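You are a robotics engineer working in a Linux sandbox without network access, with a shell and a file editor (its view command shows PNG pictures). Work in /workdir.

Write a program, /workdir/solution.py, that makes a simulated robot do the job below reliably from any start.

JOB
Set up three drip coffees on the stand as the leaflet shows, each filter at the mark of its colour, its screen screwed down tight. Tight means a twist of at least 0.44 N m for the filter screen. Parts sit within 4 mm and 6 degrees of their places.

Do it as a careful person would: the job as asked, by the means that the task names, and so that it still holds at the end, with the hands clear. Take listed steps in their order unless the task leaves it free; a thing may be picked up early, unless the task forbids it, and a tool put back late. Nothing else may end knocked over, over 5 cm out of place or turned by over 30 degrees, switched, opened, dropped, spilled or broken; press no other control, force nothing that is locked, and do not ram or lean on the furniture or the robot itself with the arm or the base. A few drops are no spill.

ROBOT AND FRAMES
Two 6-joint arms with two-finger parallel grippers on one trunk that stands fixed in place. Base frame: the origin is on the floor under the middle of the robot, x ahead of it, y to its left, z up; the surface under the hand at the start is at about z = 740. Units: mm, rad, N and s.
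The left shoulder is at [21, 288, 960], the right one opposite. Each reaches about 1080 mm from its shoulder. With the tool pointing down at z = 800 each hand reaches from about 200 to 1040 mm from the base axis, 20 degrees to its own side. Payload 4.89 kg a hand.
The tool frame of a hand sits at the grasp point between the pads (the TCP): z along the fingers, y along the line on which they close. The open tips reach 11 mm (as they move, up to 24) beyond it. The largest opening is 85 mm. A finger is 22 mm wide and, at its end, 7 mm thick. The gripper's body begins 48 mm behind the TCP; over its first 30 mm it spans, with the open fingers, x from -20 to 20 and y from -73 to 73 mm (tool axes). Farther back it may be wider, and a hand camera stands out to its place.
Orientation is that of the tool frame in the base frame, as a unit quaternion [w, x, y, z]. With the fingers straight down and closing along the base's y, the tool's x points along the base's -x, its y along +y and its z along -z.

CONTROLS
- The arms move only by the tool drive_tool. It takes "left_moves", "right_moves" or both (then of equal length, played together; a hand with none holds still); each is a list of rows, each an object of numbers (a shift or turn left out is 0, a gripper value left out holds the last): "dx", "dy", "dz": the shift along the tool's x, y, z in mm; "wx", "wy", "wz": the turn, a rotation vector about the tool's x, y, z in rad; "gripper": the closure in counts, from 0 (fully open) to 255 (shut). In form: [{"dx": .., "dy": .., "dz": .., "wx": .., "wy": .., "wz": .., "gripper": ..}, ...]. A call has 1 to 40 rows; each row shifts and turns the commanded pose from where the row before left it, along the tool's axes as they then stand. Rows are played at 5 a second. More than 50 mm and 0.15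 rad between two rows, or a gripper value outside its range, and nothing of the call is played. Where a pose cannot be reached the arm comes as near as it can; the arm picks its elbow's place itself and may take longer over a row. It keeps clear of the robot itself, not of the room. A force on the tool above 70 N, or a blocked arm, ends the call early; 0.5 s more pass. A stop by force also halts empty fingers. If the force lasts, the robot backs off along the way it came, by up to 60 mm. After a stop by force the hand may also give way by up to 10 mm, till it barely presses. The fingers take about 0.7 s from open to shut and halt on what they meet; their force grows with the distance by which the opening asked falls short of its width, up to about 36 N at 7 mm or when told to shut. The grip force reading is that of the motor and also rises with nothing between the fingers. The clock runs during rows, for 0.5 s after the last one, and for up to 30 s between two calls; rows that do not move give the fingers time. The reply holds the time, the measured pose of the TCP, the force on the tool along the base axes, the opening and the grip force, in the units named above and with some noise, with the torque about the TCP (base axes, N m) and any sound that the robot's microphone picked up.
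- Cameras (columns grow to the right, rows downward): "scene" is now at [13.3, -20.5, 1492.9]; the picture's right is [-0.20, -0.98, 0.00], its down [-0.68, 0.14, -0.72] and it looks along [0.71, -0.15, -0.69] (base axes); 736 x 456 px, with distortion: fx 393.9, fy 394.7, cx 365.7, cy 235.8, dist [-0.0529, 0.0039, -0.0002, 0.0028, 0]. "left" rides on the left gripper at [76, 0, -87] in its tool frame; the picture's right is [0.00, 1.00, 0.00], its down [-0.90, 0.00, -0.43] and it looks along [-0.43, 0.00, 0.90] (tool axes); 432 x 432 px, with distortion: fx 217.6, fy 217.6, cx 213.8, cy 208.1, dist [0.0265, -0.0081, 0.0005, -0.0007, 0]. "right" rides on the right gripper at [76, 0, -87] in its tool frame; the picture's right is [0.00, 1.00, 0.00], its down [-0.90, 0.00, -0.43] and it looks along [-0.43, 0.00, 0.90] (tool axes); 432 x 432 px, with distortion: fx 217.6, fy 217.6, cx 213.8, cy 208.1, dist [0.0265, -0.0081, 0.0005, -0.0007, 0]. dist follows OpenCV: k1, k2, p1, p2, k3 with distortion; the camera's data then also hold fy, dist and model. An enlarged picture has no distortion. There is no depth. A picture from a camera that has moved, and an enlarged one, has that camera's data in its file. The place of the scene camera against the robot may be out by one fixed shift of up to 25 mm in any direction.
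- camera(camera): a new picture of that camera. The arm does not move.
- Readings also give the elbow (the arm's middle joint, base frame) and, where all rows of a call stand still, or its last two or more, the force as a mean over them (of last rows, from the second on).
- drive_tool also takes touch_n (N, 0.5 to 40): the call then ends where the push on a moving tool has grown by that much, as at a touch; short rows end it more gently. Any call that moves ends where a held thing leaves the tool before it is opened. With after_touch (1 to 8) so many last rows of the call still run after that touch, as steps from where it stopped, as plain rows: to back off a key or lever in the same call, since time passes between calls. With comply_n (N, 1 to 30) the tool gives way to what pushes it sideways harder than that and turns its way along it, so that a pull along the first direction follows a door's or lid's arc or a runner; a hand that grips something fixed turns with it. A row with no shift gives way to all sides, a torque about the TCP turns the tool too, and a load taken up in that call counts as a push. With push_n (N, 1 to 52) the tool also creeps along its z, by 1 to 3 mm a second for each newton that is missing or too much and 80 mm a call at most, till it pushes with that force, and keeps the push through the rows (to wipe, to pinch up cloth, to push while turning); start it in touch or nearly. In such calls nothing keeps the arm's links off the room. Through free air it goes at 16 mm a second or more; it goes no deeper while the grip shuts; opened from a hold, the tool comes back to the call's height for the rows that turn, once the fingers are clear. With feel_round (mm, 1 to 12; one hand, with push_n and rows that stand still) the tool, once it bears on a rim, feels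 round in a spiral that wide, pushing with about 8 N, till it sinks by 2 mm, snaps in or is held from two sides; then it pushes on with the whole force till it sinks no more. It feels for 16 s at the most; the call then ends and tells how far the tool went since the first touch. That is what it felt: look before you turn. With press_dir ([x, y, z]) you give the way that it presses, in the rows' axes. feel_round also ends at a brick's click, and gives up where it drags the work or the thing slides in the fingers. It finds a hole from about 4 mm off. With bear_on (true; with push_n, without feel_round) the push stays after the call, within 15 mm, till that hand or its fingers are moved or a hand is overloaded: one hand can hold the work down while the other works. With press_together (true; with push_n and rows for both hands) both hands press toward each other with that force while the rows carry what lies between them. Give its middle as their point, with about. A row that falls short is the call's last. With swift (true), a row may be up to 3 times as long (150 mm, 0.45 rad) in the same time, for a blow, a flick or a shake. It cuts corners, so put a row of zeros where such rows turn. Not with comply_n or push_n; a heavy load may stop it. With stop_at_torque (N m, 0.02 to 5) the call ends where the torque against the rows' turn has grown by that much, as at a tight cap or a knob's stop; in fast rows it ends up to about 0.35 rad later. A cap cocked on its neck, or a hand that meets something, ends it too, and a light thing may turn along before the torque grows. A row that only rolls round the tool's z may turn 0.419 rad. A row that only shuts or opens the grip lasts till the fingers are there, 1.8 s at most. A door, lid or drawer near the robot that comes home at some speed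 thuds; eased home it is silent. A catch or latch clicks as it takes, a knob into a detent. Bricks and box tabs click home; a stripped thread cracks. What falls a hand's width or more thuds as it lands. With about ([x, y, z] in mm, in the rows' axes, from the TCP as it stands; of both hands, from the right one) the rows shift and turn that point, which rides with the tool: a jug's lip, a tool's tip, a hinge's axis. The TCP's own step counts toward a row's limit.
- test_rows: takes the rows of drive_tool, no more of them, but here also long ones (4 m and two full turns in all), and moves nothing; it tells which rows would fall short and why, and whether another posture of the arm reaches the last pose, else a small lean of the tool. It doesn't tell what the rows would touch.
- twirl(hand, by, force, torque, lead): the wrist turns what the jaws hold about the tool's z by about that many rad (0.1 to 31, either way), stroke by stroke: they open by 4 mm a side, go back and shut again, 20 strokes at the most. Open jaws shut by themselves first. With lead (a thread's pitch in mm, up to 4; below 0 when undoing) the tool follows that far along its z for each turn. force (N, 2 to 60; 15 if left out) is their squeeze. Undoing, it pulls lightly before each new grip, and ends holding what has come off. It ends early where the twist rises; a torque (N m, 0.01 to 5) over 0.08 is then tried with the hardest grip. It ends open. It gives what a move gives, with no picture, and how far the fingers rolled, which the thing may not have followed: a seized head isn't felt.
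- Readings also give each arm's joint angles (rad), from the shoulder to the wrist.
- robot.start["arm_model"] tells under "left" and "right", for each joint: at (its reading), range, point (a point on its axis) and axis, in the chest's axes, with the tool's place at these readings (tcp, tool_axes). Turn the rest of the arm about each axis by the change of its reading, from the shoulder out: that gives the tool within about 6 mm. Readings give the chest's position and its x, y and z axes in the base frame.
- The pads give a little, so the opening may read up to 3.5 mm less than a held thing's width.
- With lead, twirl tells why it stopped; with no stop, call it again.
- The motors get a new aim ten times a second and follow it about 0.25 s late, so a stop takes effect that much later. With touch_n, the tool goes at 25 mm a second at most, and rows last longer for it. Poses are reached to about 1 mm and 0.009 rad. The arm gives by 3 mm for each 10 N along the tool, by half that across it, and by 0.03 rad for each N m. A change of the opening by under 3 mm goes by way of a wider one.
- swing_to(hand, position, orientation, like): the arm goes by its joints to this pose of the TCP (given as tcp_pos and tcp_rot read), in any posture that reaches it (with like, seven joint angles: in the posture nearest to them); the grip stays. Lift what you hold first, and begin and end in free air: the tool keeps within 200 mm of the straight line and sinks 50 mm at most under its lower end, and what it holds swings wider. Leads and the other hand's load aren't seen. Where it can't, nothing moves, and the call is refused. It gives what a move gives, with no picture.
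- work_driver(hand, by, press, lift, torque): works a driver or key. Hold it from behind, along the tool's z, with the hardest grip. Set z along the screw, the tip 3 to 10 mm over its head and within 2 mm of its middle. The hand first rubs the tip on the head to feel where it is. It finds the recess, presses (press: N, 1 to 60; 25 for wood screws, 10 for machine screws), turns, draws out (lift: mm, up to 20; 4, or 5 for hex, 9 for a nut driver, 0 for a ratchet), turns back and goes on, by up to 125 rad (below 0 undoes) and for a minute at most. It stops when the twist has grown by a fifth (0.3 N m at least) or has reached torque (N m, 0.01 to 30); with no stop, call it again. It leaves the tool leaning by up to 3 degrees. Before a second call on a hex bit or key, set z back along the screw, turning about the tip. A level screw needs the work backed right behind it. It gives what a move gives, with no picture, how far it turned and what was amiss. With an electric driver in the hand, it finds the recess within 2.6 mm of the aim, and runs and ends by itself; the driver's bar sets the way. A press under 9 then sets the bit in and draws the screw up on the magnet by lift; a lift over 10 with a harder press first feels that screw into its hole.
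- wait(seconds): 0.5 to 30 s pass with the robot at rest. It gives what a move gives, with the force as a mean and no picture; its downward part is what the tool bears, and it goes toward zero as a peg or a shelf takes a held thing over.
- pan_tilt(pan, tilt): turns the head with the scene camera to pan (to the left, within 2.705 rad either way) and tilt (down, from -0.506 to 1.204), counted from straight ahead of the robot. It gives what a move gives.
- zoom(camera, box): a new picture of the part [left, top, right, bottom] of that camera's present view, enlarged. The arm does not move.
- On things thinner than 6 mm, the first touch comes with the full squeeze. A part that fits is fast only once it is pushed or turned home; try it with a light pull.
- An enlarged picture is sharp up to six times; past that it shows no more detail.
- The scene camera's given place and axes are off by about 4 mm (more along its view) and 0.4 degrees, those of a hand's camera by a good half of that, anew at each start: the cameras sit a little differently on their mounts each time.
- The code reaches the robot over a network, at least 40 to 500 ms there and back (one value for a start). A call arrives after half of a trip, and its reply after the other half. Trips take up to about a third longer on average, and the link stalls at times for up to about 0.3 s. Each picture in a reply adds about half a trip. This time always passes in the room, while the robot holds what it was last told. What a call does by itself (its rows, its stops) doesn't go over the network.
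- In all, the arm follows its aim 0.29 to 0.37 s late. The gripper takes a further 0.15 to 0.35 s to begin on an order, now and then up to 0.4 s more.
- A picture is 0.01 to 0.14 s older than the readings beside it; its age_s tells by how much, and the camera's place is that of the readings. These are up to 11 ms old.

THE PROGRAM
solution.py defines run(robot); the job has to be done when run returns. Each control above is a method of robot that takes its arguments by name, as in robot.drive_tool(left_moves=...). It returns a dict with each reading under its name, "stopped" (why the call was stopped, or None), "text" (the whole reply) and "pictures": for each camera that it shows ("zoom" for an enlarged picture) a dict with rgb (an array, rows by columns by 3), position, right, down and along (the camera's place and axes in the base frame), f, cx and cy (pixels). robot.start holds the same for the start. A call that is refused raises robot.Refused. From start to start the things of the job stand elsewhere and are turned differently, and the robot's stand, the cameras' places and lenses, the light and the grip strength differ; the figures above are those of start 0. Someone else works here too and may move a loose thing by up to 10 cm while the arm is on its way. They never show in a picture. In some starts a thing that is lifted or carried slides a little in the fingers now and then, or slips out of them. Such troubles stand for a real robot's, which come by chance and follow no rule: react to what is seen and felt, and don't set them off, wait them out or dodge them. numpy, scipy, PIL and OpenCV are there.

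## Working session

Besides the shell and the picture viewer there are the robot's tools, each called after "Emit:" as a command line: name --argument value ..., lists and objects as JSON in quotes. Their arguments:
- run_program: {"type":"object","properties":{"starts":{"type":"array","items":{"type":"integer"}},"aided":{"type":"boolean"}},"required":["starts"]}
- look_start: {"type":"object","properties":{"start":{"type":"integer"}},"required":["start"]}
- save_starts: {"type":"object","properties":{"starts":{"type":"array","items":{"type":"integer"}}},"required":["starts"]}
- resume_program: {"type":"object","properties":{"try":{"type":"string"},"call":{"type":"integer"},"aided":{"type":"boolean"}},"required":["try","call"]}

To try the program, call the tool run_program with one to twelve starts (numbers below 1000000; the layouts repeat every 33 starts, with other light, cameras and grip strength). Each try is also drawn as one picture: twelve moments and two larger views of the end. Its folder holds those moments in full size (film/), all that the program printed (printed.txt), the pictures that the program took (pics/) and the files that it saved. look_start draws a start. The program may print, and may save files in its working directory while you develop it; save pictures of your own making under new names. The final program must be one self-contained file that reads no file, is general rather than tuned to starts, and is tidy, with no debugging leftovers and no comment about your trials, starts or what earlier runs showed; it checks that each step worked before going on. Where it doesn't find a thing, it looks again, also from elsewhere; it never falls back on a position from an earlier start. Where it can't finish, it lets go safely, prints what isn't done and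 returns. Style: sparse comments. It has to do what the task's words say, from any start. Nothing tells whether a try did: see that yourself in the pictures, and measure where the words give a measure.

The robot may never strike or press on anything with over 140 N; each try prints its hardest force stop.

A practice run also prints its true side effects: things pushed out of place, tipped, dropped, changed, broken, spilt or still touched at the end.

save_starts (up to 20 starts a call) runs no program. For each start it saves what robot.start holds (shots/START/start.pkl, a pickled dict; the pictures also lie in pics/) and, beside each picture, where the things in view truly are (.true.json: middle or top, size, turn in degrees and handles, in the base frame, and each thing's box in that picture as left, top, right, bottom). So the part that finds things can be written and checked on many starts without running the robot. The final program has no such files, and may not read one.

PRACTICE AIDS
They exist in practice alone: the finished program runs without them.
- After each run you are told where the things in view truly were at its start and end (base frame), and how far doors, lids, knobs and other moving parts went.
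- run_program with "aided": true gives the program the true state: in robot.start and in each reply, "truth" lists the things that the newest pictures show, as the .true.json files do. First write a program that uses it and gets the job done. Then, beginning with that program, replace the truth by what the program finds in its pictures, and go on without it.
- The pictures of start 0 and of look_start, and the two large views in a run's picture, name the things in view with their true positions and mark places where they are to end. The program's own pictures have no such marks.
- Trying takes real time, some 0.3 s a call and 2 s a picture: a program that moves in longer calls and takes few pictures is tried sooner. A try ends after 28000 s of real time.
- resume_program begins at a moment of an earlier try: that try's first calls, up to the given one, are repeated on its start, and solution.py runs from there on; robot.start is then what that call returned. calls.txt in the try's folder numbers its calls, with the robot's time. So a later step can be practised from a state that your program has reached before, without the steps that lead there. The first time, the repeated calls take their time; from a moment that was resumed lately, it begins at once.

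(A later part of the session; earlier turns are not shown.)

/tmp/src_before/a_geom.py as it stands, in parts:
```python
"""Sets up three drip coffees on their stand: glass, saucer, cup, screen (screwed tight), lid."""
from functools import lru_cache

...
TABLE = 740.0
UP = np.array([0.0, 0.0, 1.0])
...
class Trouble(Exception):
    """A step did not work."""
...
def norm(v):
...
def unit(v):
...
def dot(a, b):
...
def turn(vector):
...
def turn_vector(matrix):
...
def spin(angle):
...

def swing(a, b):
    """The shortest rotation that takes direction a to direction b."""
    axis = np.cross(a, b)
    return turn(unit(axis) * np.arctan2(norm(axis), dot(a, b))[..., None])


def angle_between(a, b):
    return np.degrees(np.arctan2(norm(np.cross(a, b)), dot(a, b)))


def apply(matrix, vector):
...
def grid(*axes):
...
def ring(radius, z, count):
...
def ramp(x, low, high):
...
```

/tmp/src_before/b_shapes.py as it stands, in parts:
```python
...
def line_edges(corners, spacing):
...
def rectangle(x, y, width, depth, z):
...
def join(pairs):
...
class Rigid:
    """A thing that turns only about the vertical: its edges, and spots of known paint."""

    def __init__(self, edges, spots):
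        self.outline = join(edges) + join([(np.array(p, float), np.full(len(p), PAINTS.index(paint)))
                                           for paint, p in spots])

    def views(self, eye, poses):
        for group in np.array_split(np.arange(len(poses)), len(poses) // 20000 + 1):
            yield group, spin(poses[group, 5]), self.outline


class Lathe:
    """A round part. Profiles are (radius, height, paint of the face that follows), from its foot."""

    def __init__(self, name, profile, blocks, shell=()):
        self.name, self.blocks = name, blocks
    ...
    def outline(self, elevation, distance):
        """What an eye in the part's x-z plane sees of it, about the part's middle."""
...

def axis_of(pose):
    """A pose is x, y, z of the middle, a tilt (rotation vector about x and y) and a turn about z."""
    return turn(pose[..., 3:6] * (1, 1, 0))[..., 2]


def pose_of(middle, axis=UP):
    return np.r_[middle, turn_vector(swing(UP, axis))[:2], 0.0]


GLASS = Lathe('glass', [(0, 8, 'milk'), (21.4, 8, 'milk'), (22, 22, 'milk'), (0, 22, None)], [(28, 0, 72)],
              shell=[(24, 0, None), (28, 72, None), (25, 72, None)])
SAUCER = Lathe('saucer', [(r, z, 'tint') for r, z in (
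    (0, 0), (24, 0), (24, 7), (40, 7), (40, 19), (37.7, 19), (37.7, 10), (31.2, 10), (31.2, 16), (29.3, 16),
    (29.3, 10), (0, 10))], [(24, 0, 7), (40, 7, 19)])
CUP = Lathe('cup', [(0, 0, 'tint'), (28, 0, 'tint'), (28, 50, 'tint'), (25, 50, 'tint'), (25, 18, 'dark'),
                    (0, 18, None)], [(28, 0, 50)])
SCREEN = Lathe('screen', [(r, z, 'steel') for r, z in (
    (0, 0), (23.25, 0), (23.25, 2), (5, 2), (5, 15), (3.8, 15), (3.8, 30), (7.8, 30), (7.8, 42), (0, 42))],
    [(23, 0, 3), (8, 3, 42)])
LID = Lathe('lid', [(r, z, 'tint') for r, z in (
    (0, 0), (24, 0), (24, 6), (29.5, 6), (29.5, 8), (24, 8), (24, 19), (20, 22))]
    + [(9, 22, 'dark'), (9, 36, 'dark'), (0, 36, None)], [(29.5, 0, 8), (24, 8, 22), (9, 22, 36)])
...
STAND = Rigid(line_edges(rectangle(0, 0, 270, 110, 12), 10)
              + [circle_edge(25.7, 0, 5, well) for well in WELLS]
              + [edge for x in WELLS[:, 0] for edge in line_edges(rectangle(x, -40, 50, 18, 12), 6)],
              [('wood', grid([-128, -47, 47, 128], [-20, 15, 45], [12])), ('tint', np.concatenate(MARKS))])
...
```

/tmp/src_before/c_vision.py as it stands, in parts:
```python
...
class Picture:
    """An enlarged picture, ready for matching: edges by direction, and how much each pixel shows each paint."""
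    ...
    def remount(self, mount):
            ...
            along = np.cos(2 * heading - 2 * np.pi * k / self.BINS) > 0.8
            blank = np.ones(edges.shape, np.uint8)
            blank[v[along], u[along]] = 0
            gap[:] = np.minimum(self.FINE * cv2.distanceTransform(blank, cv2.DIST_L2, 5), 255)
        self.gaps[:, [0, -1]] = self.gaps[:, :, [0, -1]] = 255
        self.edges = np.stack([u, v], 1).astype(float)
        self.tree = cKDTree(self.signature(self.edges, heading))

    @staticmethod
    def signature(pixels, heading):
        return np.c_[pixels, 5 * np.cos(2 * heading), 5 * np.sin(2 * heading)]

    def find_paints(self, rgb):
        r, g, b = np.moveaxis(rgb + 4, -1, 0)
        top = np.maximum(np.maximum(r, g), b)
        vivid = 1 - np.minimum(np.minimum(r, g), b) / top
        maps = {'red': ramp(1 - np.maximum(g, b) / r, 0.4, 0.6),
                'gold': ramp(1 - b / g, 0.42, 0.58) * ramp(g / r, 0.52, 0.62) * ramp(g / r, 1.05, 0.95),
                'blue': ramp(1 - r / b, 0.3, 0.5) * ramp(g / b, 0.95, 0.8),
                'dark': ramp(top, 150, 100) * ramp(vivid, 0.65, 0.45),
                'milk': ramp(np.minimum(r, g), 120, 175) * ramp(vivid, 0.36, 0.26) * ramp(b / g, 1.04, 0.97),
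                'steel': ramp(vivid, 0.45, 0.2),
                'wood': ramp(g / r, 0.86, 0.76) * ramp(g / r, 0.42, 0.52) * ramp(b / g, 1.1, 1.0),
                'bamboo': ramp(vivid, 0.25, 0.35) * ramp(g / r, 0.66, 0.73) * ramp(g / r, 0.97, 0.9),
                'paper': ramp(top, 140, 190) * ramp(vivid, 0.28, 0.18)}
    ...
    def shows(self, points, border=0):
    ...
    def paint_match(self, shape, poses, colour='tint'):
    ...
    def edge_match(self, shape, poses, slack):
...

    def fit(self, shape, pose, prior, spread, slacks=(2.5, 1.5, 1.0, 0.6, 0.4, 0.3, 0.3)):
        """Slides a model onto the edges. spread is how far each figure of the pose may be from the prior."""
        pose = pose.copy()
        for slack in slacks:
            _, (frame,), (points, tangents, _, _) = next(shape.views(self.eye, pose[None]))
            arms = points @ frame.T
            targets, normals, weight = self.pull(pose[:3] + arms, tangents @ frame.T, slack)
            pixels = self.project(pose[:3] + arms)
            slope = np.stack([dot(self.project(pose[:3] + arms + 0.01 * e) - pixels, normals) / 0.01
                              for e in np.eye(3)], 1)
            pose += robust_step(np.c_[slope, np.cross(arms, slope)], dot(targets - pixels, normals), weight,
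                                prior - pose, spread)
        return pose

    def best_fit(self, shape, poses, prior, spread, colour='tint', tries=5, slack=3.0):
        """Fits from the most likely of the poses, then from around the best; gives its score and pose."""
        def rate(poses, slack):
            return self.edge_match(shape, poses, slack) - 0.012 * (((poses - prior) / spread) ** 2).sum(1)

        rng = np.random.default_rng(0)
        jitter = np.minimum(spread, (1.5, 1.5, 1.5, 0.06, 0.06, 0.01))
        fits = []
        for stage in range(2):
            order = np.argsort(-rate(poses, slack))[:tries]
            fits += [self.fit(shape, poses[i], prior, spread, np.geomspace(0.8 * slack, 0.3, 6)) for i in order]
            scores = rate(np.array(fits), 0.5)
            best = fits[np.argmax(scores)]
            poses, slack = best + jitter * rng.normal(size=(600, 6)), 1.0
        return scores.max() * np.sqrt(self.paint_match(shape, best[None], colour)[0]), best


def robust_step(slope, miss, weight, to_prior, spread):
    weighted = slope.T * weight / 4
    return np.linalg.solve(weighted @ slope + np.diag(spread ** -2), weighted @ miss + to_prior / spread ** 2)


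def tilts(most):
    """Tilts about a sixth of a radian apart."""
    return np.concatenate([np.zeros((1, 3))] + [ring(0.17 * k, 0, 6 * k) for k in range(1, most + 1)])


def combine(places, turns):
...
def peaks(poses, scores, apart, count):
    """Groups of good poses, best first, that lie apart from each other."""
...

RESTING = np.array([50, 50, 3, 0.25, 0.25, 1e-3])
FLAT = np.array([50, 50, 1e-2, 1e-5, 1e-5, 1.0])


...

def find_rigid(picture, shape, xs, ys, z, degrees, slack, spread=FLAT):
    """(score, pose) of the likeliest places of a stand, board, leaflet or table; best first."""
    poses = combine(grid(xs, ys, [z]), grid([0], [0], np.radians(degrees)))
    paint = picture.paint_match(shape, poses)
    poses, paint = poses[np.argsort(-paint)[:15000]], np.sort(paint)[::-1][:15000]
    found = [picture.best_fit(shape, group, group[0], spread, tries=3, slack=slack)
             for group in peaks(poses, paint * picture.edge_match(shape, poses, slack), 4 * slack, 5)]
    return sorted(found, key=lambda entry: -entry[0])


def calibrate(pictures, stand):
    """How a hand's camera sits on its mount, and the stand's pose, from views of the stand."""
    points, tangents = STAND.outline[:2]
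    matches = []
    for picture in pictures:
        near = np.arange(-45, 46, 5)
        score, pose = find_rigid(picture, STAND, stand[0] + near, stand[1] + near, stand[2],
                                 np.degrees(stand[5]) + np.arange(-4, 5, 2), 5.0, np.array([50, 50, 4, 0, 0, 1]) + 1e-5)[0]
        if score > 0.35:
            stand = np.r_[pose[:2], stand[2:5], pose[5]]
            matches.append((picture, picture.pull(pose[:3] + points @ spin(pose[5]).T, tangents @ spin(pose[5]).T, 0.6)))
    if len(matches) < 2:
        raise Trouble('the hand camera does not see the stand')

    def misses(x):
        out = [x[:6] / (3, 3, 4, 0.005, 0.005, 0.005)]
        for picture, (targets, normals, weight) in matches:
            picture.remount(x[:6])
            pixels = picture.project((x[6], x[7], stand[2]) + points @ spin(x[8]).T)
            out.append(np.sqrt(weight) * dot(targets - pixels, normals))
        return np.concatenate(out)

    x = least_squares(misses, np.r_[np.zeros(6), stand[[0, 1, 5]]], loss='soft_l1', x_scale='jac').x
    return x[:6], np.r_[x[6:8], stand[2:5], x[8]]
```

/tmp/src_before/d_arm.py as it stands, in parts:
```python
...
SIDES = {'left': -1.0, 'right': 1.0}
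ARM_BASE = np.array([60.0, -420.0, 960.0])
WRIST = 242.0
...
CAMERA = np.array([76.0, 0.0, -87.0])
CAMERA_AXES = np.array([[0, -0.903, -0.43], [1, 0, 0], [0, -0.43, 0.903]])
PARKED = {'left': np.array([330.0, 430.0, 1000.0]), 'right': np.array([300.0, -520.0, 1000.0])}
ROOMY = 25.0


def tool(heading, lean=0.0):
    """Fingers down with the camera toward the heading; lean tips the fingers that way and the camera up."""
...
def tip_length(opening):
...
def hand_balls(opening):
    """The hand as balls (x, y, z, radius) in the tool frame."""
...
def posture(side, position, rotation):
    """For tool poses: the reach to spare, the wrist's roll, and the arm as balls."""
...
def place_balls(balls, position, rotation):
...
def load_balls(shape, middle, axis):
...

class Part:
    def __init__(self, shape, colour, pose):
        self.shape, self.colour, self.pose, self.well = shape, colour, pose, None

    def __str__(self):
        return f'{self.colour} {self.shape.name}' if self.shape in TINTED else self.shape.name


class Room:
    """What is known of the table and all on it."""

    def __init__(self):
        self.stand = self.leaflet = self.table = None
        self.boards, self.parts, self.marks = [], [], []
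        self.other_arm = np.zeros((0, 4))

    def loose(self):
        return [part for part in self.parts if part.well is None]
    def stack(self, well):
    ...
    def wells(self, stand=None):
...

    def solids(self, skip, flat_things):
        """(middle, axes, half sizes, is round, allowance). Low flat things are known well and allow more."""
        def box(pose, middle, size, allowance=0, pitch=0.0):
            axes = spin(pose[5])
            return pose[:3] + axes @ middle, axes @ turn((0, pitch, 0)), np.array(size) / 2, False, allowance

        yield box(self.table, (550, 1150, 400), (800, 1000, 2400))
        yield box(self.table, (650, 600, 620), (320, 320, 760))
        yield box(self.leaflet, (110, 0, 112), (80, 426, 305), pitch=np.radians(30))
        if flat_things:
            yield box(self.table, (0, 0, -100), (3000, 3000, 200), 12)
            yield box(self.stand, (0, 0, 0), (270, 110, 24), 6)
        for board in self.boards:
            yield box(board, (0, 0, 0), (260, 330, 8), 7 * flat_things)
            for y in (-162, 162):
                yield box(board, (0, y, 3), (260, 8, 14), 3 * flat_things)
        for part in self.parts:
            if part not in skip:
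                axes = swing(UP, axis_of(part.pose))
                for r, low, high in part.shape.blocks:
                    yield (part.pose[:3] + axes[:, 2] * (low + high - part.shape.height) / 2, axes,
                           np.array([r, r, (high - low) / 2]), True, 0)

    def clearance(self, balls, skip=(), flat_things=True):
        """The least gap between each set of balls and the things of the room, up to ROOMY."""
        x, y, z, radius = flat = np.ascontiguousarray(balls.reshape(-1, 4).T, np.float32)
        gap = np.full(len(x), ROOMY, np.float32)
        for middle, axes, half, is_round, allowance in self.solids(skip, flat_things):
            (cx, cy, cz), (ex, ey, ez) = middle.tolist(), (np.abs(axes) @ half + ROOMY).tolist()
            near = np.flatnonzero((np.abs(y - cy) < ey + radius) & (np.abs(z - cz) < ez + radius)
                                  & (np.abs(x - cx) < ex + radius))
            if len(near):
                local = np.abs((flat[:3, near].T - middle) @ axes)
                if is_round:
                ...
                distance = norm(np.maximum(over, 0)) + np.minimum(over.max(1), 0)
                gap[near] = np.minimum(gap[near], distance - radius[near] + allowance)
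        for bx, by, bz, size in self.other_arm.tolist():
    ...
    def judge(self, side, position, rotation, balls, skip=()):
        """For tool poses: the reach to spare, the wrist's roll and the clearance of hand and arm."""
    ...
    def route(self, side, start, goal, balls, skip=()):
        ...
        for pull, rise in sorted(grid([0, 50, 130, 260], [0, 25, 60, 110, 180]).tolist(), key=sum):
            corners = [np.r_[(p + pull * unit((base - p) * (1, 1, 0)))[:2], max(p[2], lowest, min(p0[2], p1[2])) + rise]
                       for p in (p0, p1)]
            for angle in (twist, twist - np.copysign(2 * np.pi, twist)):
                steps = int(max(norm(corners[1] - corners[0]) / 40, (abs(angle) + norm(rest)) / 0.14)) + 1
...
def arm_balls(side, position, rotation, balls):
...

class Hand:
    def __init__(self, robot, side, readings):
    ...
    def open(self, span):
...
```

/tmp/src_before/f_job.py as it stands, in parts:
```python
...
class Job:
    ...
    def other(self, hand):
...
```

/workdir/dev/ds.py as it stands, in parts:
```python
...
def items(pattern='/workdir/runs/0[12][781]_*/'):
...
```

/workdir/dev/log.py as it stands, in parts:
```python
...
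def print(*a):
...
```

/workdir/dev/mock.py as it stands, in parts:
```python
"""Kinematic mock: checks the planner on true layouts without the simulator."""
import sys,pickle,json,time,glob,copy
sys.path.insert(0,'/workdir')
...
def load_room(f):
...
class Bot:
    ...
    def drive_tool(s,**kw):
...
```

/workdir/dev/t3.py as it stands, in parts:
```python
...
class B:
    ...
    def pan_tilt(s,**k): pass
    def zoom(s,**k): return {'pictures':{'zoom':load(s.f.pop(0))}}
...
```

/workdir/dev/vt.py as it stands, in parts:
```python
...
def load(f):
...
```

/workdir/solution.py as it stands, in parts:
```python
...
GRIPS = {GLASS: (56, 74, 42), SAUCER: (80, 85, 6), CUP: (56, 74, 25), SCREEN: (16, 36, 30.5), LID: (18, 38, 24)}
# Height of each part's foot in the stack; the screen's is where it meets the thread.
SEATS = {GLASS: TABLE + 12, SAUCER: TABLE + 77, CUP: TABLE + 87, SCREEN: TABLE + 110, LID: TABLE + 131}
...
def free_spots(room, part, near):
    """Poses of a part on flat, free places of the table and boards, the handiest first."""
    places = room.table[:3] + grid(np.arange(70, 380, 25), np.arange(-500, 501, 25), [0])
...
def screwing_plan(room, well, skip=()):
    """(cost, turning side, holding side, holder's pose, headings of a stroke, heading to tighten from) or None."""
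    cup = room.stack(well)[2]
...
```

```bash
cd /workdir && for f in runs/018_start*/log.txt runs/021*/log.txt; do awk -v f=$f '/PICK/{if(p&&!m)print f": "prev" => "$0; p=1;m=0;prev=$0} /measure|Trouble/{m=1}' $f | cut -c1-200; done; cat runs/018_start0/pics/00[5678]_zoom.json | tr -d ' \n' | sed 's/}{/}\n{/g'; echo; python -c "
import pickle;d=pickle.load(open('/workdir/shots/3/start.pkl','rb'));print({k:v for k,v in d['pictures']['scene'].items() if k!='rgb'})"; cat runs/018_start0/printed.txt | tail -30 | cut -c1-300; cat dev/chk.py; python - <<'E'
import sys; sys.path.insert(0,'/workdir/dev')
from ds import *
import collections
D=collections.defaultdict(list)
for it in items(): D[it['kind'],it['name'].split()[-1]].append(it['score'])
for k,v in sorted(D.items()): print(k,len(v),np.round(np.percentile(v,[0,5,25,50,100]),2))
E
```

```text
{"position":[17.9,-0.2,1497.1],"right":[-0.0016,-1.0,0.0],"down":[-0.6597,0.0011,-0.7515],"along":[0.7515,-0.0012,-0.6597],"f":482.2,"cx":334.6,"cy":248.1,"age_s":0.049}
{"position":[17.9,-0.2,1497.1],"right":[-0.0016,-1.0,0.0],"down":[-0.6597,0.0011,-0.7515],"along":[0.7515,-0.0012,-0.6597],"f":1021.5,"cx":643.3,"cy":227.8,"age_s":0.023}
{"position":[17.9,-0.2,1497.1],"right":[-0.0016,-1.0,0.0],"down":[-0.6597,0.0011,-0.7515],"along":[0.7515,-0.0012,-0.6597],"f":1038.5,"cx":284.9,"cy":227.8,"age_s":0.041}
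{"position":[17.9,-0.2,1497.1],"right":[-0.0016,-1.0,0.0],"down":[-0.6597,0.0011,-0.7515],"along":[0.7515,-0.0012,-0.6597],"f":1017.9,"cx":-70.2,"cy":227.7,"age_s":0.04}
{'position': array([  10.8,  -17.3, 1488.3]), 'right': array([-0.1761, -0.9844,  0.    ]), 'down': array([-0.7117,  0.1273, -0.6908]), 'along': array([ 0.68  , -0.1217, -0.723 ]), 'f': 387.9, 'cx': 365.7, 'cy': 235.8, 'fy': 388.7, 'dist': array([-0.0529,  0.0039, -0.0002,  0.0028,  0.    ]), 'model': 'radial', 'age_s': 0.031}
Trouble: the left hand was stopped on its way
Trouble: a glass is missing
Trouble: a glass is missing
Trouble: a glass is missing
Trouble: a glass is missing
Trouble: a glass is missing
Trouble: a glass is missing
Trouble: a glass is missing
Trouble: the fingers missed the glass
Giving up: the fingers missed the glass
Not done at well 1: glass, saucer, cup, screen, lid, screwing down
Not done at well 2: saucer, cup, screen, lid, screwing down
Not done at well 3: saucer, cup, screen, lid, screwing down
cpu 243 s, real 1492 s, peak 226 MB
import sys; sys.path.insert(0,'/workdir/dev')
from ov import *
def meas(P,shape,colour,pose,spread,reach=9):
    near = np.arange(-reach, reach + 1, 3)
    poses = combine(pose[:3] + grid(near, near, near[np.abs(near) < spread[2]]), pose[3:] + tilts(2 if spread[3] > 0.1 else 0))
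    return P.best_fit(shape, poses, pose, spread, colour, tries=8)
I=[it for it in items() if it['kind'] in('check','seat') and it['well']!='None' and norm(it['est']-it['truth'])<12]
out=[]
for it in I:
    shape,colour=shape_of(it); P=Picture(shot(it['file']),it['mount'])
    goal=pose_of(np.r_[it['goal'][:2],SEATS[shape]+shape.height/2])
    s1,p1=meas(P,shape,colour,goal,STANDING); s2,p2=meas(P,shape,colour,goal,LOOSE)
    out.append((it['run'],it['n'],it['kind'],shape.name,s1,s2,p1[:3]-it['truth'],p2[:3]-it['truth'],np.degrees(norm(p2[3:5])),it['ttilt'],it['truth'][2]-goal[2],p2[2]-goal[2]))
    o=out[-1]
    if o[9]>1 or abs(o[10])>1.5 or s2-s1>.03 or o[8]>3 or s1<.55 or norm(o[6][:2])>1.6: print(*o[:4],'%.2f %.2f'%(s1,s2),np.round(o[6],1),np.round(o[7],1),'tilt %.1f true %d dz %.1f est %.1f'%o[8:],flush=True)
for nm in KIND:
    O=[o for o in out if o[3]==nm and o[9]<2 and abs(o[10])<1.5]
    if O: print(nm,len(O),'s1 %.2f'%np.mean([o[4] for o in O]),'xy1 rms %.2f'%np.sqrt(np.mean([o[6][:2]@o[6][:2] for o in O])),'xy2 rms %.2f'%np.sqrt(np.mean([o[7][:2]@o[7][:2] for o in O])),'z2 %.2f sd %.2f'%(np.mean([o[7][2] for o in O]),np.std([o[7][2] for o in O])),'tilt',np.round(np.percentile([o[8] for o in O],[50,90,100]),1))
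('check', 'cup') 30 [0.75 0.8  0.85 0.88 0.98]
('check', 'glass') 50 [0.62 0.63 0.7  0.76 0.83]
('check', 'lid') 1 [0.84 0.84 0.84 0.84 0.84]
('check', 'saucer') 35 [0.59 0.81 0.88 0.9  0.94]
('check', 'screen') 24 [0.11 0.55 0.66 0.68 0.93]
('held', 'cup') 30 [0.56 0.62 0.7  0.76 0.96]
('held', 'glass') 56 [0.61 0.65 0.69 0.73 0.8 ]
('held', 'lid') 1 [0.6 0.6 0.6 0.6 0.6]
('held', 'saucer') 56 [0.16 0.73 0.81 0.84 0.91]
('held', 'screen') 181 [0.13 0.15 0.18 0.4  0.86]
('pick', 'cup') 31 [0.71 0.76 0.82 0.85 0.99]
('pick', 'glass') 53 [0.44 0.62 0.7  0.74 0.8 ]
('pick', 'lid') 1 [0.83 0.83 0.83 0.83 0.83]
('pick', 'saucer') 43 [0.   0.   0.82 0.88 0.94]
('pick', 'screen') 28 [0.79 0.87 0.88 0.89 0.95]
('seat', 'cup') 26 [0.28 0.48 0.58 0.62 0.98]
('seat', 'glass') 35 [0.54 0.57 0.72 0.76 0.82]
('seat', 'saucer') 29 [0.75 0.76 0.8  0.82 0.9 ]
```

```bash
cd /workdir && python - <<'E'
import re
def sub(f,a,b):
    s=open(f).read(); assert s.count(a)==1,(f,a,s.count(a)); open(f,'w').write(s.replace(a,b))
A,B,C,D='src/a_geom.py','src/b_shapes.py','src/c_vision.py','src/d_arm.py'
sub(A,'from functools import lru_cache','from copy import copy\nfrom functools import lru_cache')
sub(A,'''def swing(a, b):
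    """The shortest rotation that takes direction a to direction b."""
    axis = np.cross(a, b)
    return turn(unit(axis) * np.arctan2(norm(axis), dot(a, b))[..., None])


def angle_between(a, b):
    return np.degrees(np.arctan2(norm(np.cross(a, b)), dot(a, b)))
''','''def swing_vector(a, b):
    """The shortest rotation that takes direction a to direction b."""
    axis = np.cross(a, b)
    return unit(axis) * np.arctan2(norm(axis), dot(a, b))[..., None]


def swing(a, b):
    return turn(swing_vector(a, b))


def axis_of(pose):
    """A pose is the place of a thing's middle and its turn as a rotation vector."""
    return turn(pose[..., 3:])[..., 2]


def pose_of(middle, axis=UP):
    return np.concatenate(np.broadcast_arrays(middle, swing_vector(UP, axis)), -1)
''')
sub(B,'''

def axis_of(pose):
    """A pose is x, y, z of the middle, a tilt (rotation vector about x and y) and a turn about z."""
    return turn(pose[..., 3:6] * (1, 1, 0))[..., 2]


def pose_of(middle, axis=UP):
    return np.r_[middle, turn_vector(swing(UP, axis))[:2], 0.0]
''','''
    @staticmethod
    def moved(poses, steps):
        return pose_of(poses[..., :3] + steps[..., :3], apply(turn(steps[..., 3:]), axis_of(poses)))

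    @staticmethod
    def offset(poses, origin):
        return np.concatenate([(poses - origin)[..., :3], swing_vector(axis_of(origin), axis_of(poses))], -1)
''')
sub(B,'''spot of known paint."""

    def __init__(self, edges, spots):''' if False else '''of known paint."""

    def __init__(self, edges, spots):''','''of known paint."""
    moved, offset = np.add, np.subtract

    def __init__(self, edges, spots):''')
sub(B,'''                                           for paint, p in spots])
''','''                                           for paint, p in spots])
        self.radius = norm(self.outline[0]).max()

    def piece(self, x, reach):
        """Only so much of it as lies near a place along its length."""
        points, tangents, spots, paints = self.outline
        edges, painted = (np.abs(p[:, 0] - x) < reach for p in (points, spots))
        piece = copy(self)
        piece.outline = points[edges], tangents[edges], spots[painted], paints[painted]
        return piece
''')
sub(C,'''        pose = pose.copy()
        for slack in slacks:''','''        for slack in slacks:''')
sub(C,'''slacks=(2.5, 1.5, 1.0, 0.6, 0.4, 0.3, 0.3)):''','''slacks):''')
sub(C,'''            pose += robust_step(np.c_[slope, np.cross(arms, slope)], dot(targets - pixels, normals), weight,
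                                prior - pose, spread)
''','''            slope = np.c_[slope, np.cross(arms, slope)]
            weighted = slope.T * weight / 4
            pull = weighted @ dot(targets - pixels, normals) - shape.offset(pose, prior) / spread ** 2
            pose = shape.moved(pose, np.linalg.solve(weighted @ slope + np.diag(spread ** -2), pull))
''')
sub(C,'''0.012 * (((poses - prior) / spread) ** 2).sum(1)''','''0.012 * norm(shape.offset(poses, prior) / spread) ** 2''')
sub(C,'''np.minimum(spread, (1.5, 1.5, 1.5, 0.06, 0.06, 0.01))''','''np.minimum(spread, np.repeat([1.5, 1.8 / shape.radius], 3))''')
sub(C,'for stage in range(2):','for _ in range(2):')
sub(C,'best + jitter * rng.normal(size=(600, 6)), 1.0','shape.moved(best, jitter * rng.normal(size=(600, 6))), 1.0')
sub(C,'''def robust_step(slope, miss, weight, to_prior, spread):
    weighted = slope.T * weight / 4
    return np.linalg.solve(weighted @ slope + np.diag(spread ** -2), weighted @ miss + to_prior / spread ** 2)


''','')
sub(C,'''RESTING = np.array([50, 50, 3, 0.25, 0.25, 1e-3])
FLAT = np.array([50, 50, 1e-2, 1e-5, 1e-5, 1.0])
''','''# How far a pose may be from what is expected, in mm and rad.
STANDING = np.array([6, 6, 0.7, 0.01, 0.01, 0.01])
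HELD = np.array([8, 8, 8, 0.25, 0.25, 0.25])
LOOSE = np.array([15, 15, 6, 0.3, 0.3, 0.3])
RESTING = np.array([50, 50, 3, 0.25, 0.25, 0.25])
ANYHOW = np.array([50, 50, 50, 1.0, 1.0, 1.0])
FLAT = np.array([50, 50, 1e-2, 1e-5, 1e-5, 1.0])
EVERY_WAY = np.concatenate([ring(np.sin(a), np.cos(a), max(1, round(18 * np.sin(a))))
                            for a in np.radians([1, 22, 45, 68, 90, 111, 132, 155, 178])])


def refine(picture, part, pose, spread):
    """(score, pose) of a part that is close to the given pose."""
    near = np.arange(-9, 10, 3)
    turns = tilts(2 if spread[3] > 0.1 else 0) @ turn(pose[3:]).T
    poses = part.shape.moved(pose, combine(grid(near, near, near[np.abs(near) < spread[2]]), turns))
    return picture.best_fit(part.shape, poses, pose, spread, part.colour, tries=8)
''')
sub(C,'''def find_rigid(''','''def find_fallen(picture, shape, colour, places, count, tries):
    """(score, pose) of likely parts of one kind that lie any way up, with their middles near the places."""
    places, rated = places[picture.shows(places)], []
    for axis in EVERY_WAY:
        poses = pose_of(places, axis)
        paint = picture.paint_match(shape, poses, colour)
        poses, paint = poses[paint > 0.25], paint[paint > 0.25]
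        scores = np.sqrt(paint) * picture.edge_match(shape, poses, 4.0)
        best = np.argsort(-scores)[:200]
        rated.append((poses[best], scores[best]))
    return [picture.best_fit(shape, group, group[0], ANYHOW, colour, tries, slack=4.0)
            for group in peaks(*join(rated), 25, count)]


def find_rigid(''')
sub(C,'''        score, pose = find_rigid(picture, STAND, stand[0] + near, stand[1] + near, stand[2],
                                 np.degrees(stand[5]) + np.arange(-4, 5, 2), 5.0, np.array([50, 50, 4, 0, 0, 1]) + 1e-5)[0]
''','''        score, pose = find_rigid(picture, STAND, stand[0] + near, stand[1] + near, stand[2],
                                 np.degrees(stand[5]) + np.arange(-4, 5, 2), 5.0, FLAT + (0, 0, 4, 0, 0, 0))[0]
''')
sub(C,'''            matches.append((picture, picture.pull(pose[:3] + points @ spin(pose[5]).T, tangents @ spin(pose[5]).T, 0.6)))
''','''            axes = spin(pose[5])
            matches.append((picture, picture.pull(pose[:3] + points @ axes.T, tangents @ axes.T, 0.6)))
''')
E
cat > /tmp/new_d_tail.py <<'E'
class Camera:
    def __init__(self, robot, name):
        self.robot, self.name, self.lens, self.mount = robot, name, robot.start['pictures'][name], np.zeros(6)
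        self.size = np.array(self.lens['rgb'].shape[1::-1])

    def enlarge(self, slopes, width):
        """An enlarged picture round a direction; both are given as slopes from the camera's axis."""
        half = np.clip(self.lens['f'] * width / self.size.min(), 1 / 12, 1 / 2) * self.size
        bent = slopes * (1 + self.lens['dist'][0] * min(slopes @ slopes, 1))
        centre = np.clip((self.lens['cx'], self.lens['cy']) + self.lens['f'] * bent, half, self.size - half)
        reply = self.robot.zoom(camera=self.name, box=[int(v) for v in np.r_[centre - half, centre + half]])
        return Picture(reply['pictures']['zoom'], self.mount)

    def picture(self, point, radius):
        """An enlarged picture of all within a radius of the point."""
        eye, axes = self.place()
        ray = (point - eye) @ axes
        depth = max(ray[2], 50)
        return self.enlarge(ray[:2] / depth, radius * norm(ray) / depth ** 2)

    def close_up(self, shape, pose, margin=12):
        return self.picture(pose[:3], np.hypot(shape.radius, shape.height / 2) + margin)

    def locate(self, shape, colour, point):
        """(score, pose) of a part that lies any way up, roughly on the line of sight to a point."""
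        picture = self.close_up(shape, point, 30)
        across = np.arange(-16, 17, 4)
        places = point + grid(across, across, np.arange(-40, 41, 20)) @ swing(UP, unit(picture.eye - point)).T
        return best_of(find_fallen(picture, shape, colour, places[places[:, 2] > TABLE], 1, 10))


class Head(Camera):
    def __init__(self, robot):
        super().__init__(robot, 'scene')
        self.pictures = []

    def place(self):
        return self.pictures[0].eye, self.pictures[0].axes

    def overview(self):
        """The whole table, then its thirds."""
        self.robot.pan_tilt(pan=0.0, tilt=0.72)
        self.pictures = [self.enlarge(np.array(slopes), width) for slopes, width in (
            ((0.07, -0.04), 0.452), ((-0.26, 0), 0.217), ((0.08, 0), 0.217), ((0.42, 0), 0.217))]
        return self.pictures

    def correct(self, shift):
        """Takes note that the camera is so far from where it is said to be."""
        self.mount[:3] += shift @ self.place()[1]
        for picture in self.pictures:
            picture.remount(self.mount)


class Hand(Camera):
    def __init__(self, robot, side, readings):
        super().__init__(robot, side)
        self.side, self.readings = side, readings
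        self.span, self.part, self.grip, self.held = 85.0, None, None, None

    def read(self, name):
        return self.readings[f'{self.side}_{name}']

    @property
    def position(self):
        return np.array(self.read('tcp_pos'), float)

    @property
    def rotation(self):
        return Rotation.from_quat(np.roll(self.read('tcp_rot'), -1)).as_matrix()

    def place(self):
        return self.position + self.rotation @ CAMERA, self.rotation @ CAMERA_AXES

    def balls(self):
        own = hand_balls(self.span)
        return np.concatenate([own, load_balls(self.part.shape, *self.held)]) if self.part else own

    def drive(self, rows, **options):
        """Plays rows; gives the reason if they were stopped."""
        for first in range(0, len(rows), 40):
            self.readings.update(self.robot.drive_tool(**{self.side + '_moves': rows[first:first + 40]}, **options))
            if self.readings['stopped']:
                break
        return self.readings['stopped']

    def follow(self, positions, rotations, **options):
        shifts = apply(rotations[:-1].transpose(0, 2, 1), np.diff(positions, axis=0))
        turns = turn_vector(rotations[:-1].transpose(0, 2, 1) @ rotations[1:])
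        rows = [dict(zip(('dx', 'dy', 'dz', 'wx', 'wy', 'wz'), row)) for row in np.c_[shifts, turns].tolist()]
        return self.drive(rows + [{'dz': 0.0}] * (not options), **options)

    def move(self, position, rotation=None, step=25.0, **options):
        start = self.rotation
        change = np.zeros(3) if rotation is None else turn_vector(rotation @ start.T)
        count = int(max(norm(position - self.position) / step, norm(change) / 0.12)) + 2
        return self.follow(np.linspace(self.position, position, count),
                           turn(np.linspace(0 * change, change, count)) @ start, **options)

    def glide(self, position, rotation=None, step=25.0):
        if self.move(position, rotation, step):
            raise Trouble(f'the {self.side} hand was stopped')

    def feel(self, position, force=4.0, step=3.5):
        """Goes slowly toward a position; tells whether it touched something."""
        return bool(self.move(position, step=step, touch_n=force))

    def back_off(self):
        self.glide(self.position - BACK * self.rotation[:, 2], step=18)

    def aim(self, point, target):
        """Brings a point of the tool frame right over a target; the last bit goes by the wrist, which is finer."""
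        for _ in range(5):
            position, rotation = self.position, self.rotation
            miss = (target - position - rotation @ point) * (1, 1, 0)
            if norm(miss) < 0.35:
                return
            if norm(miss) > 1.4:
                self.glide(position + miss)
                continue
            lever = rotation @ (point + (0, 0, WRIST))
            tilted = turn(np.cross(lever, miss - UP * (miss @ lever) / lever[2]) / (lever @ lever)) @ rotation
            self.glide(position + WRIST * (tilted - rotation)[:, 2], tilted)

    def push(self):
        """How hard the fingertips press."""
        return -(self.read('ft_force') @ self.rotation[:, 2])

    def ease(self):
        for _ in range(6):
            if self.push() > 2.5:
                self.drive([{'dz': -0.17 * self.push()}] * 2 + [{'dz': 0.0}])

    def open(self, span):
        if span != self.span or self.part:
            self.drive([{'gripper': int(np.clip(3 * (85.3 - span), 0, 255)) if span < 85 else 0}])
        self.span, self.part = span, None

    def close(self, width):
        """Shuts the fingers; tells whether they hold something that wide."""
        self.drive([{'gripper': 255}])
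        self.span = width
        return self.holds()

    def holds(self):
        return -4.5 < self.read('opening') - self.span < 2.5
E
python - <<'E'
f='/workdir/src/d_arm.py'
s=open(f).read()
s=s[:s.index('class Hand:')]+open('/tmp/new_d_tail.py').read()
def sub(a,b):
    global s
    assert s.count(a)==1,a; s=s.replace(a,b)
sub("""np.array([330.0, 430.0, 1000.0]), 'right': np.array([300.0, -520.0, 1000.0])}
ROOMY = 25.0
""","""np.array([480.0, 450.0, 1000.0]), 'right': np.array([450.0, -580.0, 1000.0])}
ROOMY = 25.0
BACK = 65.0
""")
sub('''class Part:
    def __init__(self, shape, colour, pose):
        self.shape, self.colour, self.pose, self.well = shape, colour, pose, None
''','''class Part:
    def __init__(self, shape, colour, pose, well=None):
        self.shape, self.colour, self.pose, self.well = shape, colour, pose, well

    @property
    def kind(self):
        return self.shape, self.colour

    @property
    def fallen(self):
        return norm(self.pose[3:]) > 0.55

    @property
    def resting(self):
        """Whether it stands on the table or a board."""
        return not self.fallen and self.pose[2] - self.shape.height / 2 < TABLE + 17
''')
sub('''    def solids(self, skip, flat_things):
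        """(middle, axes, half sizes, is round, allowance). Low flat things are known well and allow more."""
        def box(pose, middle, size, allowance=0, pitch=0.0):
            axes = spin(pose[5])
            return pose[:3] + axes @ middle, axes @ turn((0, pitch, 0)), np.array(size) / 2, False, allowance

        yield box(self.table, (550, 1150, 400), (800, 1000, 2400))
        yield box(self.table, (650, 600, 620), (320, 320, 760))
        yield box(self.leaflet, (110, 0, 112), (80, 426, 305), pitch=np.radians(30))
        if flat_things:
            yield box(self.table, (0, 0, -100), (3000, 3000, 200), 12)
            yield box(self.stand, (0, 0, 0), (270, 110, 24), 6)
        for board in self.boards:
            yield box(board, (0, 0, 0), (260, 330, 8), 7 * flat_things)
            for y in (-162, 162):
                yield box(board, (0, y, 3), (260, 8, 14), 3 * flat_things)
''','''    def solids(self, skip, flat_things):
        """(middle, axes, half sizes, is round, weight). Low flat things are known well: a gap to them counts more."""
        def box(pose, middle, size, weight=1.0, pitch=0.0):
            axes = spin(pose[5])
            return pose[:3] + axes @ middle, axes @ turn((0, pitch, 0)), np.array(size) / 2, False, weight

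        # The wall to the left, the shelf in its corner, and the furniture behind the robot.
        yield box(self.table, (550, 1150, 400), (800, 1000, 2400))
        yield box(self.table, (650, 600, 620), (320, 320, 760))
        yield box(self.table, (-1290, 0, 400), (1000, 4000, 2400))
        yield box(self.leaflet, (110, 0, 112), (80, 426, 305), pitch=np.radians(30))
        if flat_things:
            yield box(self.table, (0, 0, -100), (3000, 3000, 200), 3.0)
            yield box(self.stand, (0, 0, 0), (270, 110, 24), 2.0)
        for board in self.boards:
            yield box(board, (0, 0, 0), (260, 330, 8), 1.0 + 2 * flat_things)
            for y in (-162, 162):
                yield box(board, (0, y, 3), (260, 8, 14), 1.0 + flat_things)
''')
sub("np.array([r, r, (high - low) / 2]), True, 0)","np.array([r, r, (high - low) / 2]), True, 1.0)")
sub("is_round, allowance in self","is_round, weight in self")
sub("distance - radius[near] + allowance)","weight * (distance - radius[near]))")
sub('''    def solids(''','''    def beside(self, thing, size, points):
        """How far points are outside a flat thing's outline."""
        return (np.abs((points[..., :2] - thing[:2]) @ spin(thing[5])[:2, :2]) - np.divide(size, 2)).max(-1)

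    def solids(''')
sub('''    def beside(self, thing, size, points):
        """How far points are outside a flat thing's outline."""
        return (np.abs((points[..., :2] - thing[:2]) @ spin(thing[5])[:2, :2]) - np.divide(size, 2)).max(-1)
''','''    def off_stand(self, points):
        return outside(points, self.stand, (270, 110))

    def area(self, spacing, centre, radius):
        """Points of the table round a centre, but for those under the leaflet."""
        points = self.table[:2] + grid(np.arange(15, 640, spacing), np.arange(-585, 586, spacing))
        return points[(norm(points - centre) < radius) & (self.off_leaflet(points) > 15)]

    def off_leaflet(self, points):
        return outside(points, self.leaflet + np.r_[spin(self.leaflet[5]) @ (300, 0, 0), 0, 0, 0], (600, 420))
''')
sub('''class Part:''','''def outside(points, pose, size):
    """How far points are outside a rectangle on the table."""
    return (np.abs((points[..., :2] - pose[:2]) @ spin(pose[5])[:2, :2]) - np.divide(size, 2)).max(-1)


class Part:''')
sub('''            corners = [np.r_[(p + pull * unit((base - p) * (1, 1, 0)))[:2], max(p[2], lowest, min(p0[2], p1[2])) + rise]
                       for p in (p0, p1)]
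''','''            corners = [np.r_[p[:2] + pull * unit((base - p)[:2]), max(p[2], lowest) + rise] for p in (p0, p1)]
''')
open(f,'w').write(s)
f='/workdir/src/c_vision.py'
s=open(f).read()
sub('''def tilts(most):''','''def best_of(sights):
    return max(sights, key=lambda sight: sight[0], default=(0.0, None))


def tilts(most):''')
sub('''    """(score, pose) of the likeliest places of a stand, board, leaflet or table; best first."""''','''    """(score, pose) of the likeliest place of a stand, board, leaflet or table."""''')
sub('''    found = [picture.best_fit(shape, group, group[0], spread, tries=3, slack=slack)
             for group in peaks(poses, paint * picture.edge_match(shape, poses, slack), 4 * slack, 5)]
    return sorted(found, key=lambda entry: -entry[0])
''','''    return best_of(picture.best_fit(shape, group, group[0], spread, tries=3, slack=slack)
                   for group in peaks(poses, paint * picture.edge_match(shape, poses, slack), 4 * slack, 5))
''')
sub("FLAT + (0, 0, 4, 0, 0, 0))[0]","FLAT + (0, 0, 4, 0, 0, 0))")
open(f,'w').write(s)
E
cat > src/e_plan.py <<'E'


# ---------------------------------------------------------------- planning

STEPS = (GLASS, SAUCER, CUP, SCREEN, LID)
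# Height of each part's foot in the stack; the screen's is where it meets the thread.
SEATS = {GLASS: TABLE + 12, SAUCER: TABLE + 77, CUP: TABLE + 87, SCREEN: TABLE + 110, LID: TABLE + 131}
THREAD = 5.0
LEANS = np.radians([0, 10, 20, 30, 38, 45, 52, 58])
HEADINGS = np.radians(np.arange(0, 360, 15))
NEVER = 1e3


class Grip:
    """How a part lies in the fingers. lean is the tool's against the part, poise the tool's when it is set down."""
    # Width where it is held, opening to take it, height of the fingertips over its foot.
    USUAL = {GLASS: (56, 74, 42), SAUCER: (80, 85, 6), CUP: (56, 74, 25), SCREEN: (16, 36, 30.5), LID: (18, 38, 24)}
    # For a fallen part: width and height of its broadest hold, and the tilt from which it drops back on its foot.
    BROAD = {GLASS: (54, 40, 0.25), SAUCER: (80, 13, 0.8), CUP: (56, 25, 0.45), SCREEN: (46.5, 1, 0.6),
             LID: (59, 7, 0.7)}

    def __init__(self, shape, lean, broad):
        self.shape, self.lean, self.broad, self.axis = shape, lean, broad, tool(0, lean)[2]
        self.poise = np.clip(lean, -0.6, LEANS[-1])
        self.cost = 5 * abs(self.poise)
        if broad:
            self.width, height, most = self.BROAD[shape]
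            self.opening, self.approach = min(85, self.width + 18), 35
            self.middle = (0, 0, tip_length(self.width) - 7) + (shape.height / 2 - height) * self.axis
            left = abs(lean - self.poise) / most
            self.cost += 8 * left ** 2 if left < 1 else 40
        else:
            self.width, self.opening, tips = self.USUAL[shape]
            self.approach = min(BACK, (shape.height - tips + 5) / np.cos(lean))
            x = -9 * min(1, lean / 0.8)
            rise = shape.height / 2 - tips - (x + 11) * np.sin(lean)
            self.middle = (x, 0, tip_length(self.width)) + rise * self.axis
        self.load = load_balls(shape, self.middle, self.axis)
        self.balls = np.r_[hand_balls(self.width), self.load]
        self.lookout = 30 * UP if broad else self.view_past()

    def view_past(self):
        """From where the part is set down to where the camera sees its seat past it, for heading 0."""
        def bearing(points):
            return np.arctan2(CAMERA[0] - points[:, 0], points[:, 2] - CAMERA[2])

        seat = ring(31, (27 if self.shape is SCREEN else 8) - self.shape.height / 2, 12)
        for back in range(0, 200, 5):
            shift = np.array([-back, 0, self.shape.height + 22])
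            if bearing(self.middle + (seat - shift) @ tool(0, self.lean)).max() < bearing(self.load).min():
                break
        return shift

    def taking(self, pose, heading):
        rotation = turn(pose[3:]) @ tool(heading, self.lean)
        return pose[:3] - rotation @ self.middle, rotation

    def setting(self, pose, heading):
        """The tool's pose at which the part, or else a fingertip, comes down on the foot of the given pose."""
        rotation = tool(heading, self.poise)
        front = self.balls[self.balls[:, 2] > -10] if self.broad else self.load
        position = pose[:3] - rotation @ self.middle
        position[..., 2] = pose[2] - self.shape.height / 2 - (front @ np.r_[tool(0, self.poise)[2], -1]).min()
        return position, rotation


@lru_cache(maxsize=None)
def grips(shape, broad):
    return [Grip(shape, lean, broad) for lean in (np.radians(np.arange(-138, 139, 8)) if broad else LEANS)]


def strain(spare, roll, gap):
    cost = 40 / (np.maximum(gap, 0) + 1) + 30 / (np.maximum(spare, 0) + 2) + 2 * ramp(np.abs(roll), 2.5, 3)
    return np.where((gap < 2.5) | (spare < 3), NEVER, cost)


def grip_costs(room, side, choices, pose, skip, setting):
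    """Cost and wrist roll, by grip and heading, of taking a part at a pose or of setting it down there."""
    stops, rotations = [], []
    for grip in choices:
        position, rotation = (grip.setting if setting else grip.taking)(pose, HEADINGS)
        above = spin(HEADINGS) @ grip.lookout if setting else 30 * UP
        stops.append([position + 3 * UP * (setting and grip.broad), position - BACK / 2 * rotation[..., 2],
                      position - BACK * rotation[..., 2], position + (42 if setting else 15) * UP, position + above])
        rotations.append([rotation] * 5)
    opening = min(grip.opening, grip.width + 10) if setting else grip.opening
    spare, roll, gap = room.judge(side, np.swapaxes(stops, 0, 1), np.swapaxes(rotations, 0, 1),
                                  hand_balls(opening), skip)
    spare[1:] += 15 * (spare[1:] > 3)
    return strain(spare.min(0), roll[0], gap.min(0)), roll[0]


def transfers(choices, take, give):
    """(cost, grip, heading to take, heading to give) of the best ways from one pose to another."""
    (take_cost, take_roll), (give_cost, give_roll) = take, give
    rolled = np.abs(take_roll[:, :, None] - give_roll[:, None])
    own, lean = np.array([(grip.cost, abs(grip.poise)) for grip in choices]).T[..., None, None]
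    cost = (take_cost[:, :, None] + give_cost[:, None] + own + rolled * (0.2 + lean)
            + NEVER * ((lean > 0.3) & (rolled > 2.6)))
    best = zip(*np.unravel_index(np.argsort(cost, axis=None)[:8], cost.shape))
    return [(cost[i, j, k], choices[i], HEADINGS[j], HEADINGS[k]) for i, j, k in best if cost[i, j, k] < NEVER]


def free_spots(room, part, near):
    """Poses of a part on flat, free places of the table and boards, the handiest first."""
    places = room.table[:3] + grid(np.arange(70, 380, 25), np.arange(-500, 501, 25), [0])
    radius, flat = part.shape.radius, np.ones(len(places), bool)
    for board in room.boards:
        off_board = outside(places, board, (260, 330))
        flat &= np.abs(off_board + 4) > radius + 14
        places[off_board < 0, 2] = TABLE + 8
    gap = np.min([norm(places[:, :2] - other.pose[:2]) - other.shape.radius for other in room.parts]
                 + [room.off_stand(places), room.off_leaflet(places)], 0) - radius
    cost = norm(places[:, :2] - near) - 4 * np.minimum(gap, 60)
    poses, usable = pose_of(places + UP * part.shape.height / 2), flat & (gap > 22)
    return [group[0] for group in peaks(poses[usable], -cost[usable], 70, 10)]


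HOLD_HEIGHT = SEATS[CUP] + 33
HOLD_SHORT = 9.0
KNOB_HEIGHT = SEATS[SCREEN] + 28.5 + tip_length(16)
DISC_HEIGHT = SEATS[SCREEN] - THREAD + 2 + tip_length(16)


def longest_run(flags):
    edges = np.flatnonzero(np.diff(np.r_[0, flags, 0])).reshape(-1, 2)
    return edges[np.argmax(np.diff(edges))] if len(edges) else (0, 0)


def upright_reach(side, places):
    """The reach to spare of an upright hand above screens at these places."""
    places = places * (1, 1, 0) + UP * (KNOB_HEIGHT + 20)
    return posture(side, places, np.broadcast_to(tool(0), places.shape + (3,)))[0]


def holder_poses(centre, stand_turn, backs=(0,)):
    """Poses from which a hand may hold a cup from the side, with its camera below."""
    headings = stand_turn + np.radians(np.arange(0, 360, 6))
    rotations = np.concatenate([tool(headings, np.radians(lean)) for lean in (-70, -76, -82)])
    return np.r_[centre, HOLD_HEIGHT] - np.multiply.outer(np.add(backs, HOLD_SHORT), rotations[..., 2]), rotations


def screwing_plan(room, well, skip=()):
    """(cost, turning side, holding side, holder's pose, headings of a stroke, heading to tighten from) or None."""
    cup = room.stack(well)[2]
    skip, plans = [*skip, *room.stack(well)[2:]], []
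    for turner, holder in (('left', 'right'), ('right', 'left')):
        reach = upright_reach(turner, cup.pose[:3])
        if reach < 3:
            continue
        toward = ARM_BASE * (1, SIDES[turner], 1) - cup.pose[:3]
        headings = np.arctan2(toward[1], toward[0]) + np.radians(np.arange(180, -181, -10))
        places = np.array([[np.r_[cup.pose[:2], z]] * len(headings)
                           for z in (DISC_HEIGHT, KNOB_HEIGHT - THREAD, KNOB_HEIGHT + 20)])
        stops, rotations = holder_poses(cup.pose[:2], room.stand[5], (0, 20, 40, BACK))
        spare, roll, gap = room.judge(holder, stops, np.array([rotations] * 4), hand_balls(70), skip)
        costs = strain(spare.min(0), roll[0], gap.min(0))
        for i in np.argsort(costs)[:min(8, np.sum(costs < NEVER))]:
            with room.minding(arm_balls(holder, stops[0, i], rotations[i], hand_balls(56))):
                spare, _, gap = room.judge(turner, places, np.array([tool(headings)] * 3), hand_balls(20), skip)
            first, last = longest_run((spare.min(0) > 0) & (gap[1:].min(0) > 8))
            deep_gap, k = max(((min(gap[0, k:k + 9].min(), 15), k) for k in range(first, last - 8)), default=(0, 0))
            if deep_gap > 2:
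                cost = costs[i] + 40 / (deep_gap + 1) + 60 / (reach + 2) + 40 / (last - first)
                plans.append((cost, turner, holder, (stops[0, i], rotations[i]), headings[[first, last - 1]],
                              headings[k]))
    return min(plans, key=lambda plan: plan[0], default=None)


def workable(room, stand, limit):
    """Whether, with the stand at this pose, there will be room and reach to screw down all three screens."""
    built = copy(room)
    built.stand = stand
    built.parts = [Part(shape, 'tint', pose_of(np.r_[place[:2], SEATS[shape] + shape.height / 2]), well)
                   for well, place in enumerate(built.wells()) for shape in STEPS[:4]]
    plans = (screwing_plan(built, well) for well in np.argsort(-built.wells()[:, 0]))
    return all(plan and plan[0] < limit for plan in plans)


def stand_move(room, skip=()):
    """The nearest workable pose of the stand to which the way is free, or None."""
    moves = grid(np.arange(-140, 21, 10), np.arange(-100, 101, 20), [0], [0], [0], np.radians(np.arange(-63, 64, 9)))
    moves = moves[np.max([upright_reach(side, room.wells(room.stand + moves)) for side in SIDES], 0).min(-1) > 11]
    size = np.c_[norm(moves[:, :2]) / 47, np.abs(moves[:, 5]) / 0.49]
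    rim = np.concatenate([join(line_edges(rectangle(0, 0, 270, 110, z), 12))[0] for z in (-6, 12)])
    balls = np.c_[rim, np.zeros(len(rim))]
    least = min(8, room.clearance(place_balls(balls, room.stand[:3], spin(room.stand[5])), skip, False) - 1)
    for move in moves[np.argsort(norm(size) + (size.max(1) > 1))]:
        way = room.stand + np.outer((0.25, 0.5, 0.75, 1), move)
        swept = place_balls(balls, way[:, :3], spin(way[:, 5]))
        if (swept[-1, :, 0].min() > room.table[0] + 15 and room.clearance(swept, skip, False).min() > least
                and workable(room, way[-1], 17)):
            return way[-1]
    return None
E
python - <<'E'
f='/workdir/src/d_arm.py'
s=open(f).read()
a='''    def off_stand('''
s=s.replace(a,'''    @contextmanager
    def minding(self, balls):
        """Meanwhile the other arm is in the way too."""
        self.other_arm = balls[balls[:, 3] > 5]
        yield
        self.other_arm = balls[:0]

'''+a)
open(f,'w').write(s)
f='/workdir/src/a_geom.py'
s=open(f).read()
s=s.replace('from copy import copy','from contextlib import contextmanager\nfrom copy import copy')
open(f,'w').write(s)
E
cat > dev/m3.py <<'E'
import sys; sys.path.insert(0,'/workdir/dev')
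from mock import *
R=load_room('runs/018_start4/room.pkl')
def built(room,stand):
    f=copy(room); f.stand=stand; f.parts=[]
    for w,p in enumerate(room.wells(stand)):
        for sh in STEPS[:4]:
            f.parts.append(Part(sh,'tint',pose_of(np.r_[p[:2],SEATS[sh]+sh.height/2]),w))
    return f
t=time.time(); n=0
print('   ',' '.join('%2d'%(abs(y)) for y in range(-90,91,10)))
for y in (-180,-120,-60):
  print('y',y)
  for x in (745,785,825,845,875):
    row=[]
    for yaw in range(-90,91,10):
        f=built(R,np.array([x,y,752,0,0,np.radians(yaw)]))
        c=[(screwing_plan(f,w) or [99])[0] for w in range(3)]; n+=3
        row.append('%2.0f'%max(c) if max(c)<99 else ' .')
    print(x,' '.join(row))
print((time.time()-t)/n)
E
mv src/f_job.py /tmp/f_job_old.py; sed -i 's/^import sys,pickle,json,time,glob,copy/import sys,pickle,json,time,glob/' dev/mock.py; python dev/m3.py
```

```text
    90 80 70 60 50 40 30 20 10  0 10 20 30 40 50 60 70 80 90
y -180
745 10 15  .  .  .  .  . 24 18 12 10 10 11 11  9  9  9  9 10
785 13  .  .  .  .  .  .  . 27 15 12 12 12 11 11 10 10 10 11
825 22  .  .  .  .  .  .  .  .  . 28 19 16 14 13 12 10 10 19
845  .  .  .  .  .  .  .  .  .  .  .  .  .  . 21 14 12 11 23
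875  .  .  .  .  .  .  .  .  .  .  .  .  .  .  .  .  . 15  .
y -120
745 10 10 12 22  .  . 26 19 18 16 10 10 11 11 10  9  9  9  9
785 10 12 21  .  .  .  . 26 20 18 12 12 13 12 12 10 10 10 10
825 11 20  .  .  .  .  .  .  .  .  .  .  .  .  . 16 12 11 10
845 12 23  .  .  .  .  .  .  .  .  .  .  .  .  .  .  . 12 11
875  .  .  .  .  .  .  .  .  .  .  .  .  .  .  .  .  .  .  .
y -60
745  9  9 10 12 19  . 24 19 18 18 12 12 12 10 10 10 10  9  9
785 10 10 11 15  .  .  . 25 23  .  .  .  . 25 14 11 10 10  9
825 10 11 14  .  .  .  .  .  .  .  .  .  .  .  . 20 12 11 10
845 12 12 21  .  .  .  .  .  .  .  .  .  .  .  .  .  . 12 11
875  .  .  .  .  .  .  .  .  .  .  .  .  .  .  .  .  .  . 16
0.14646318697789956
```

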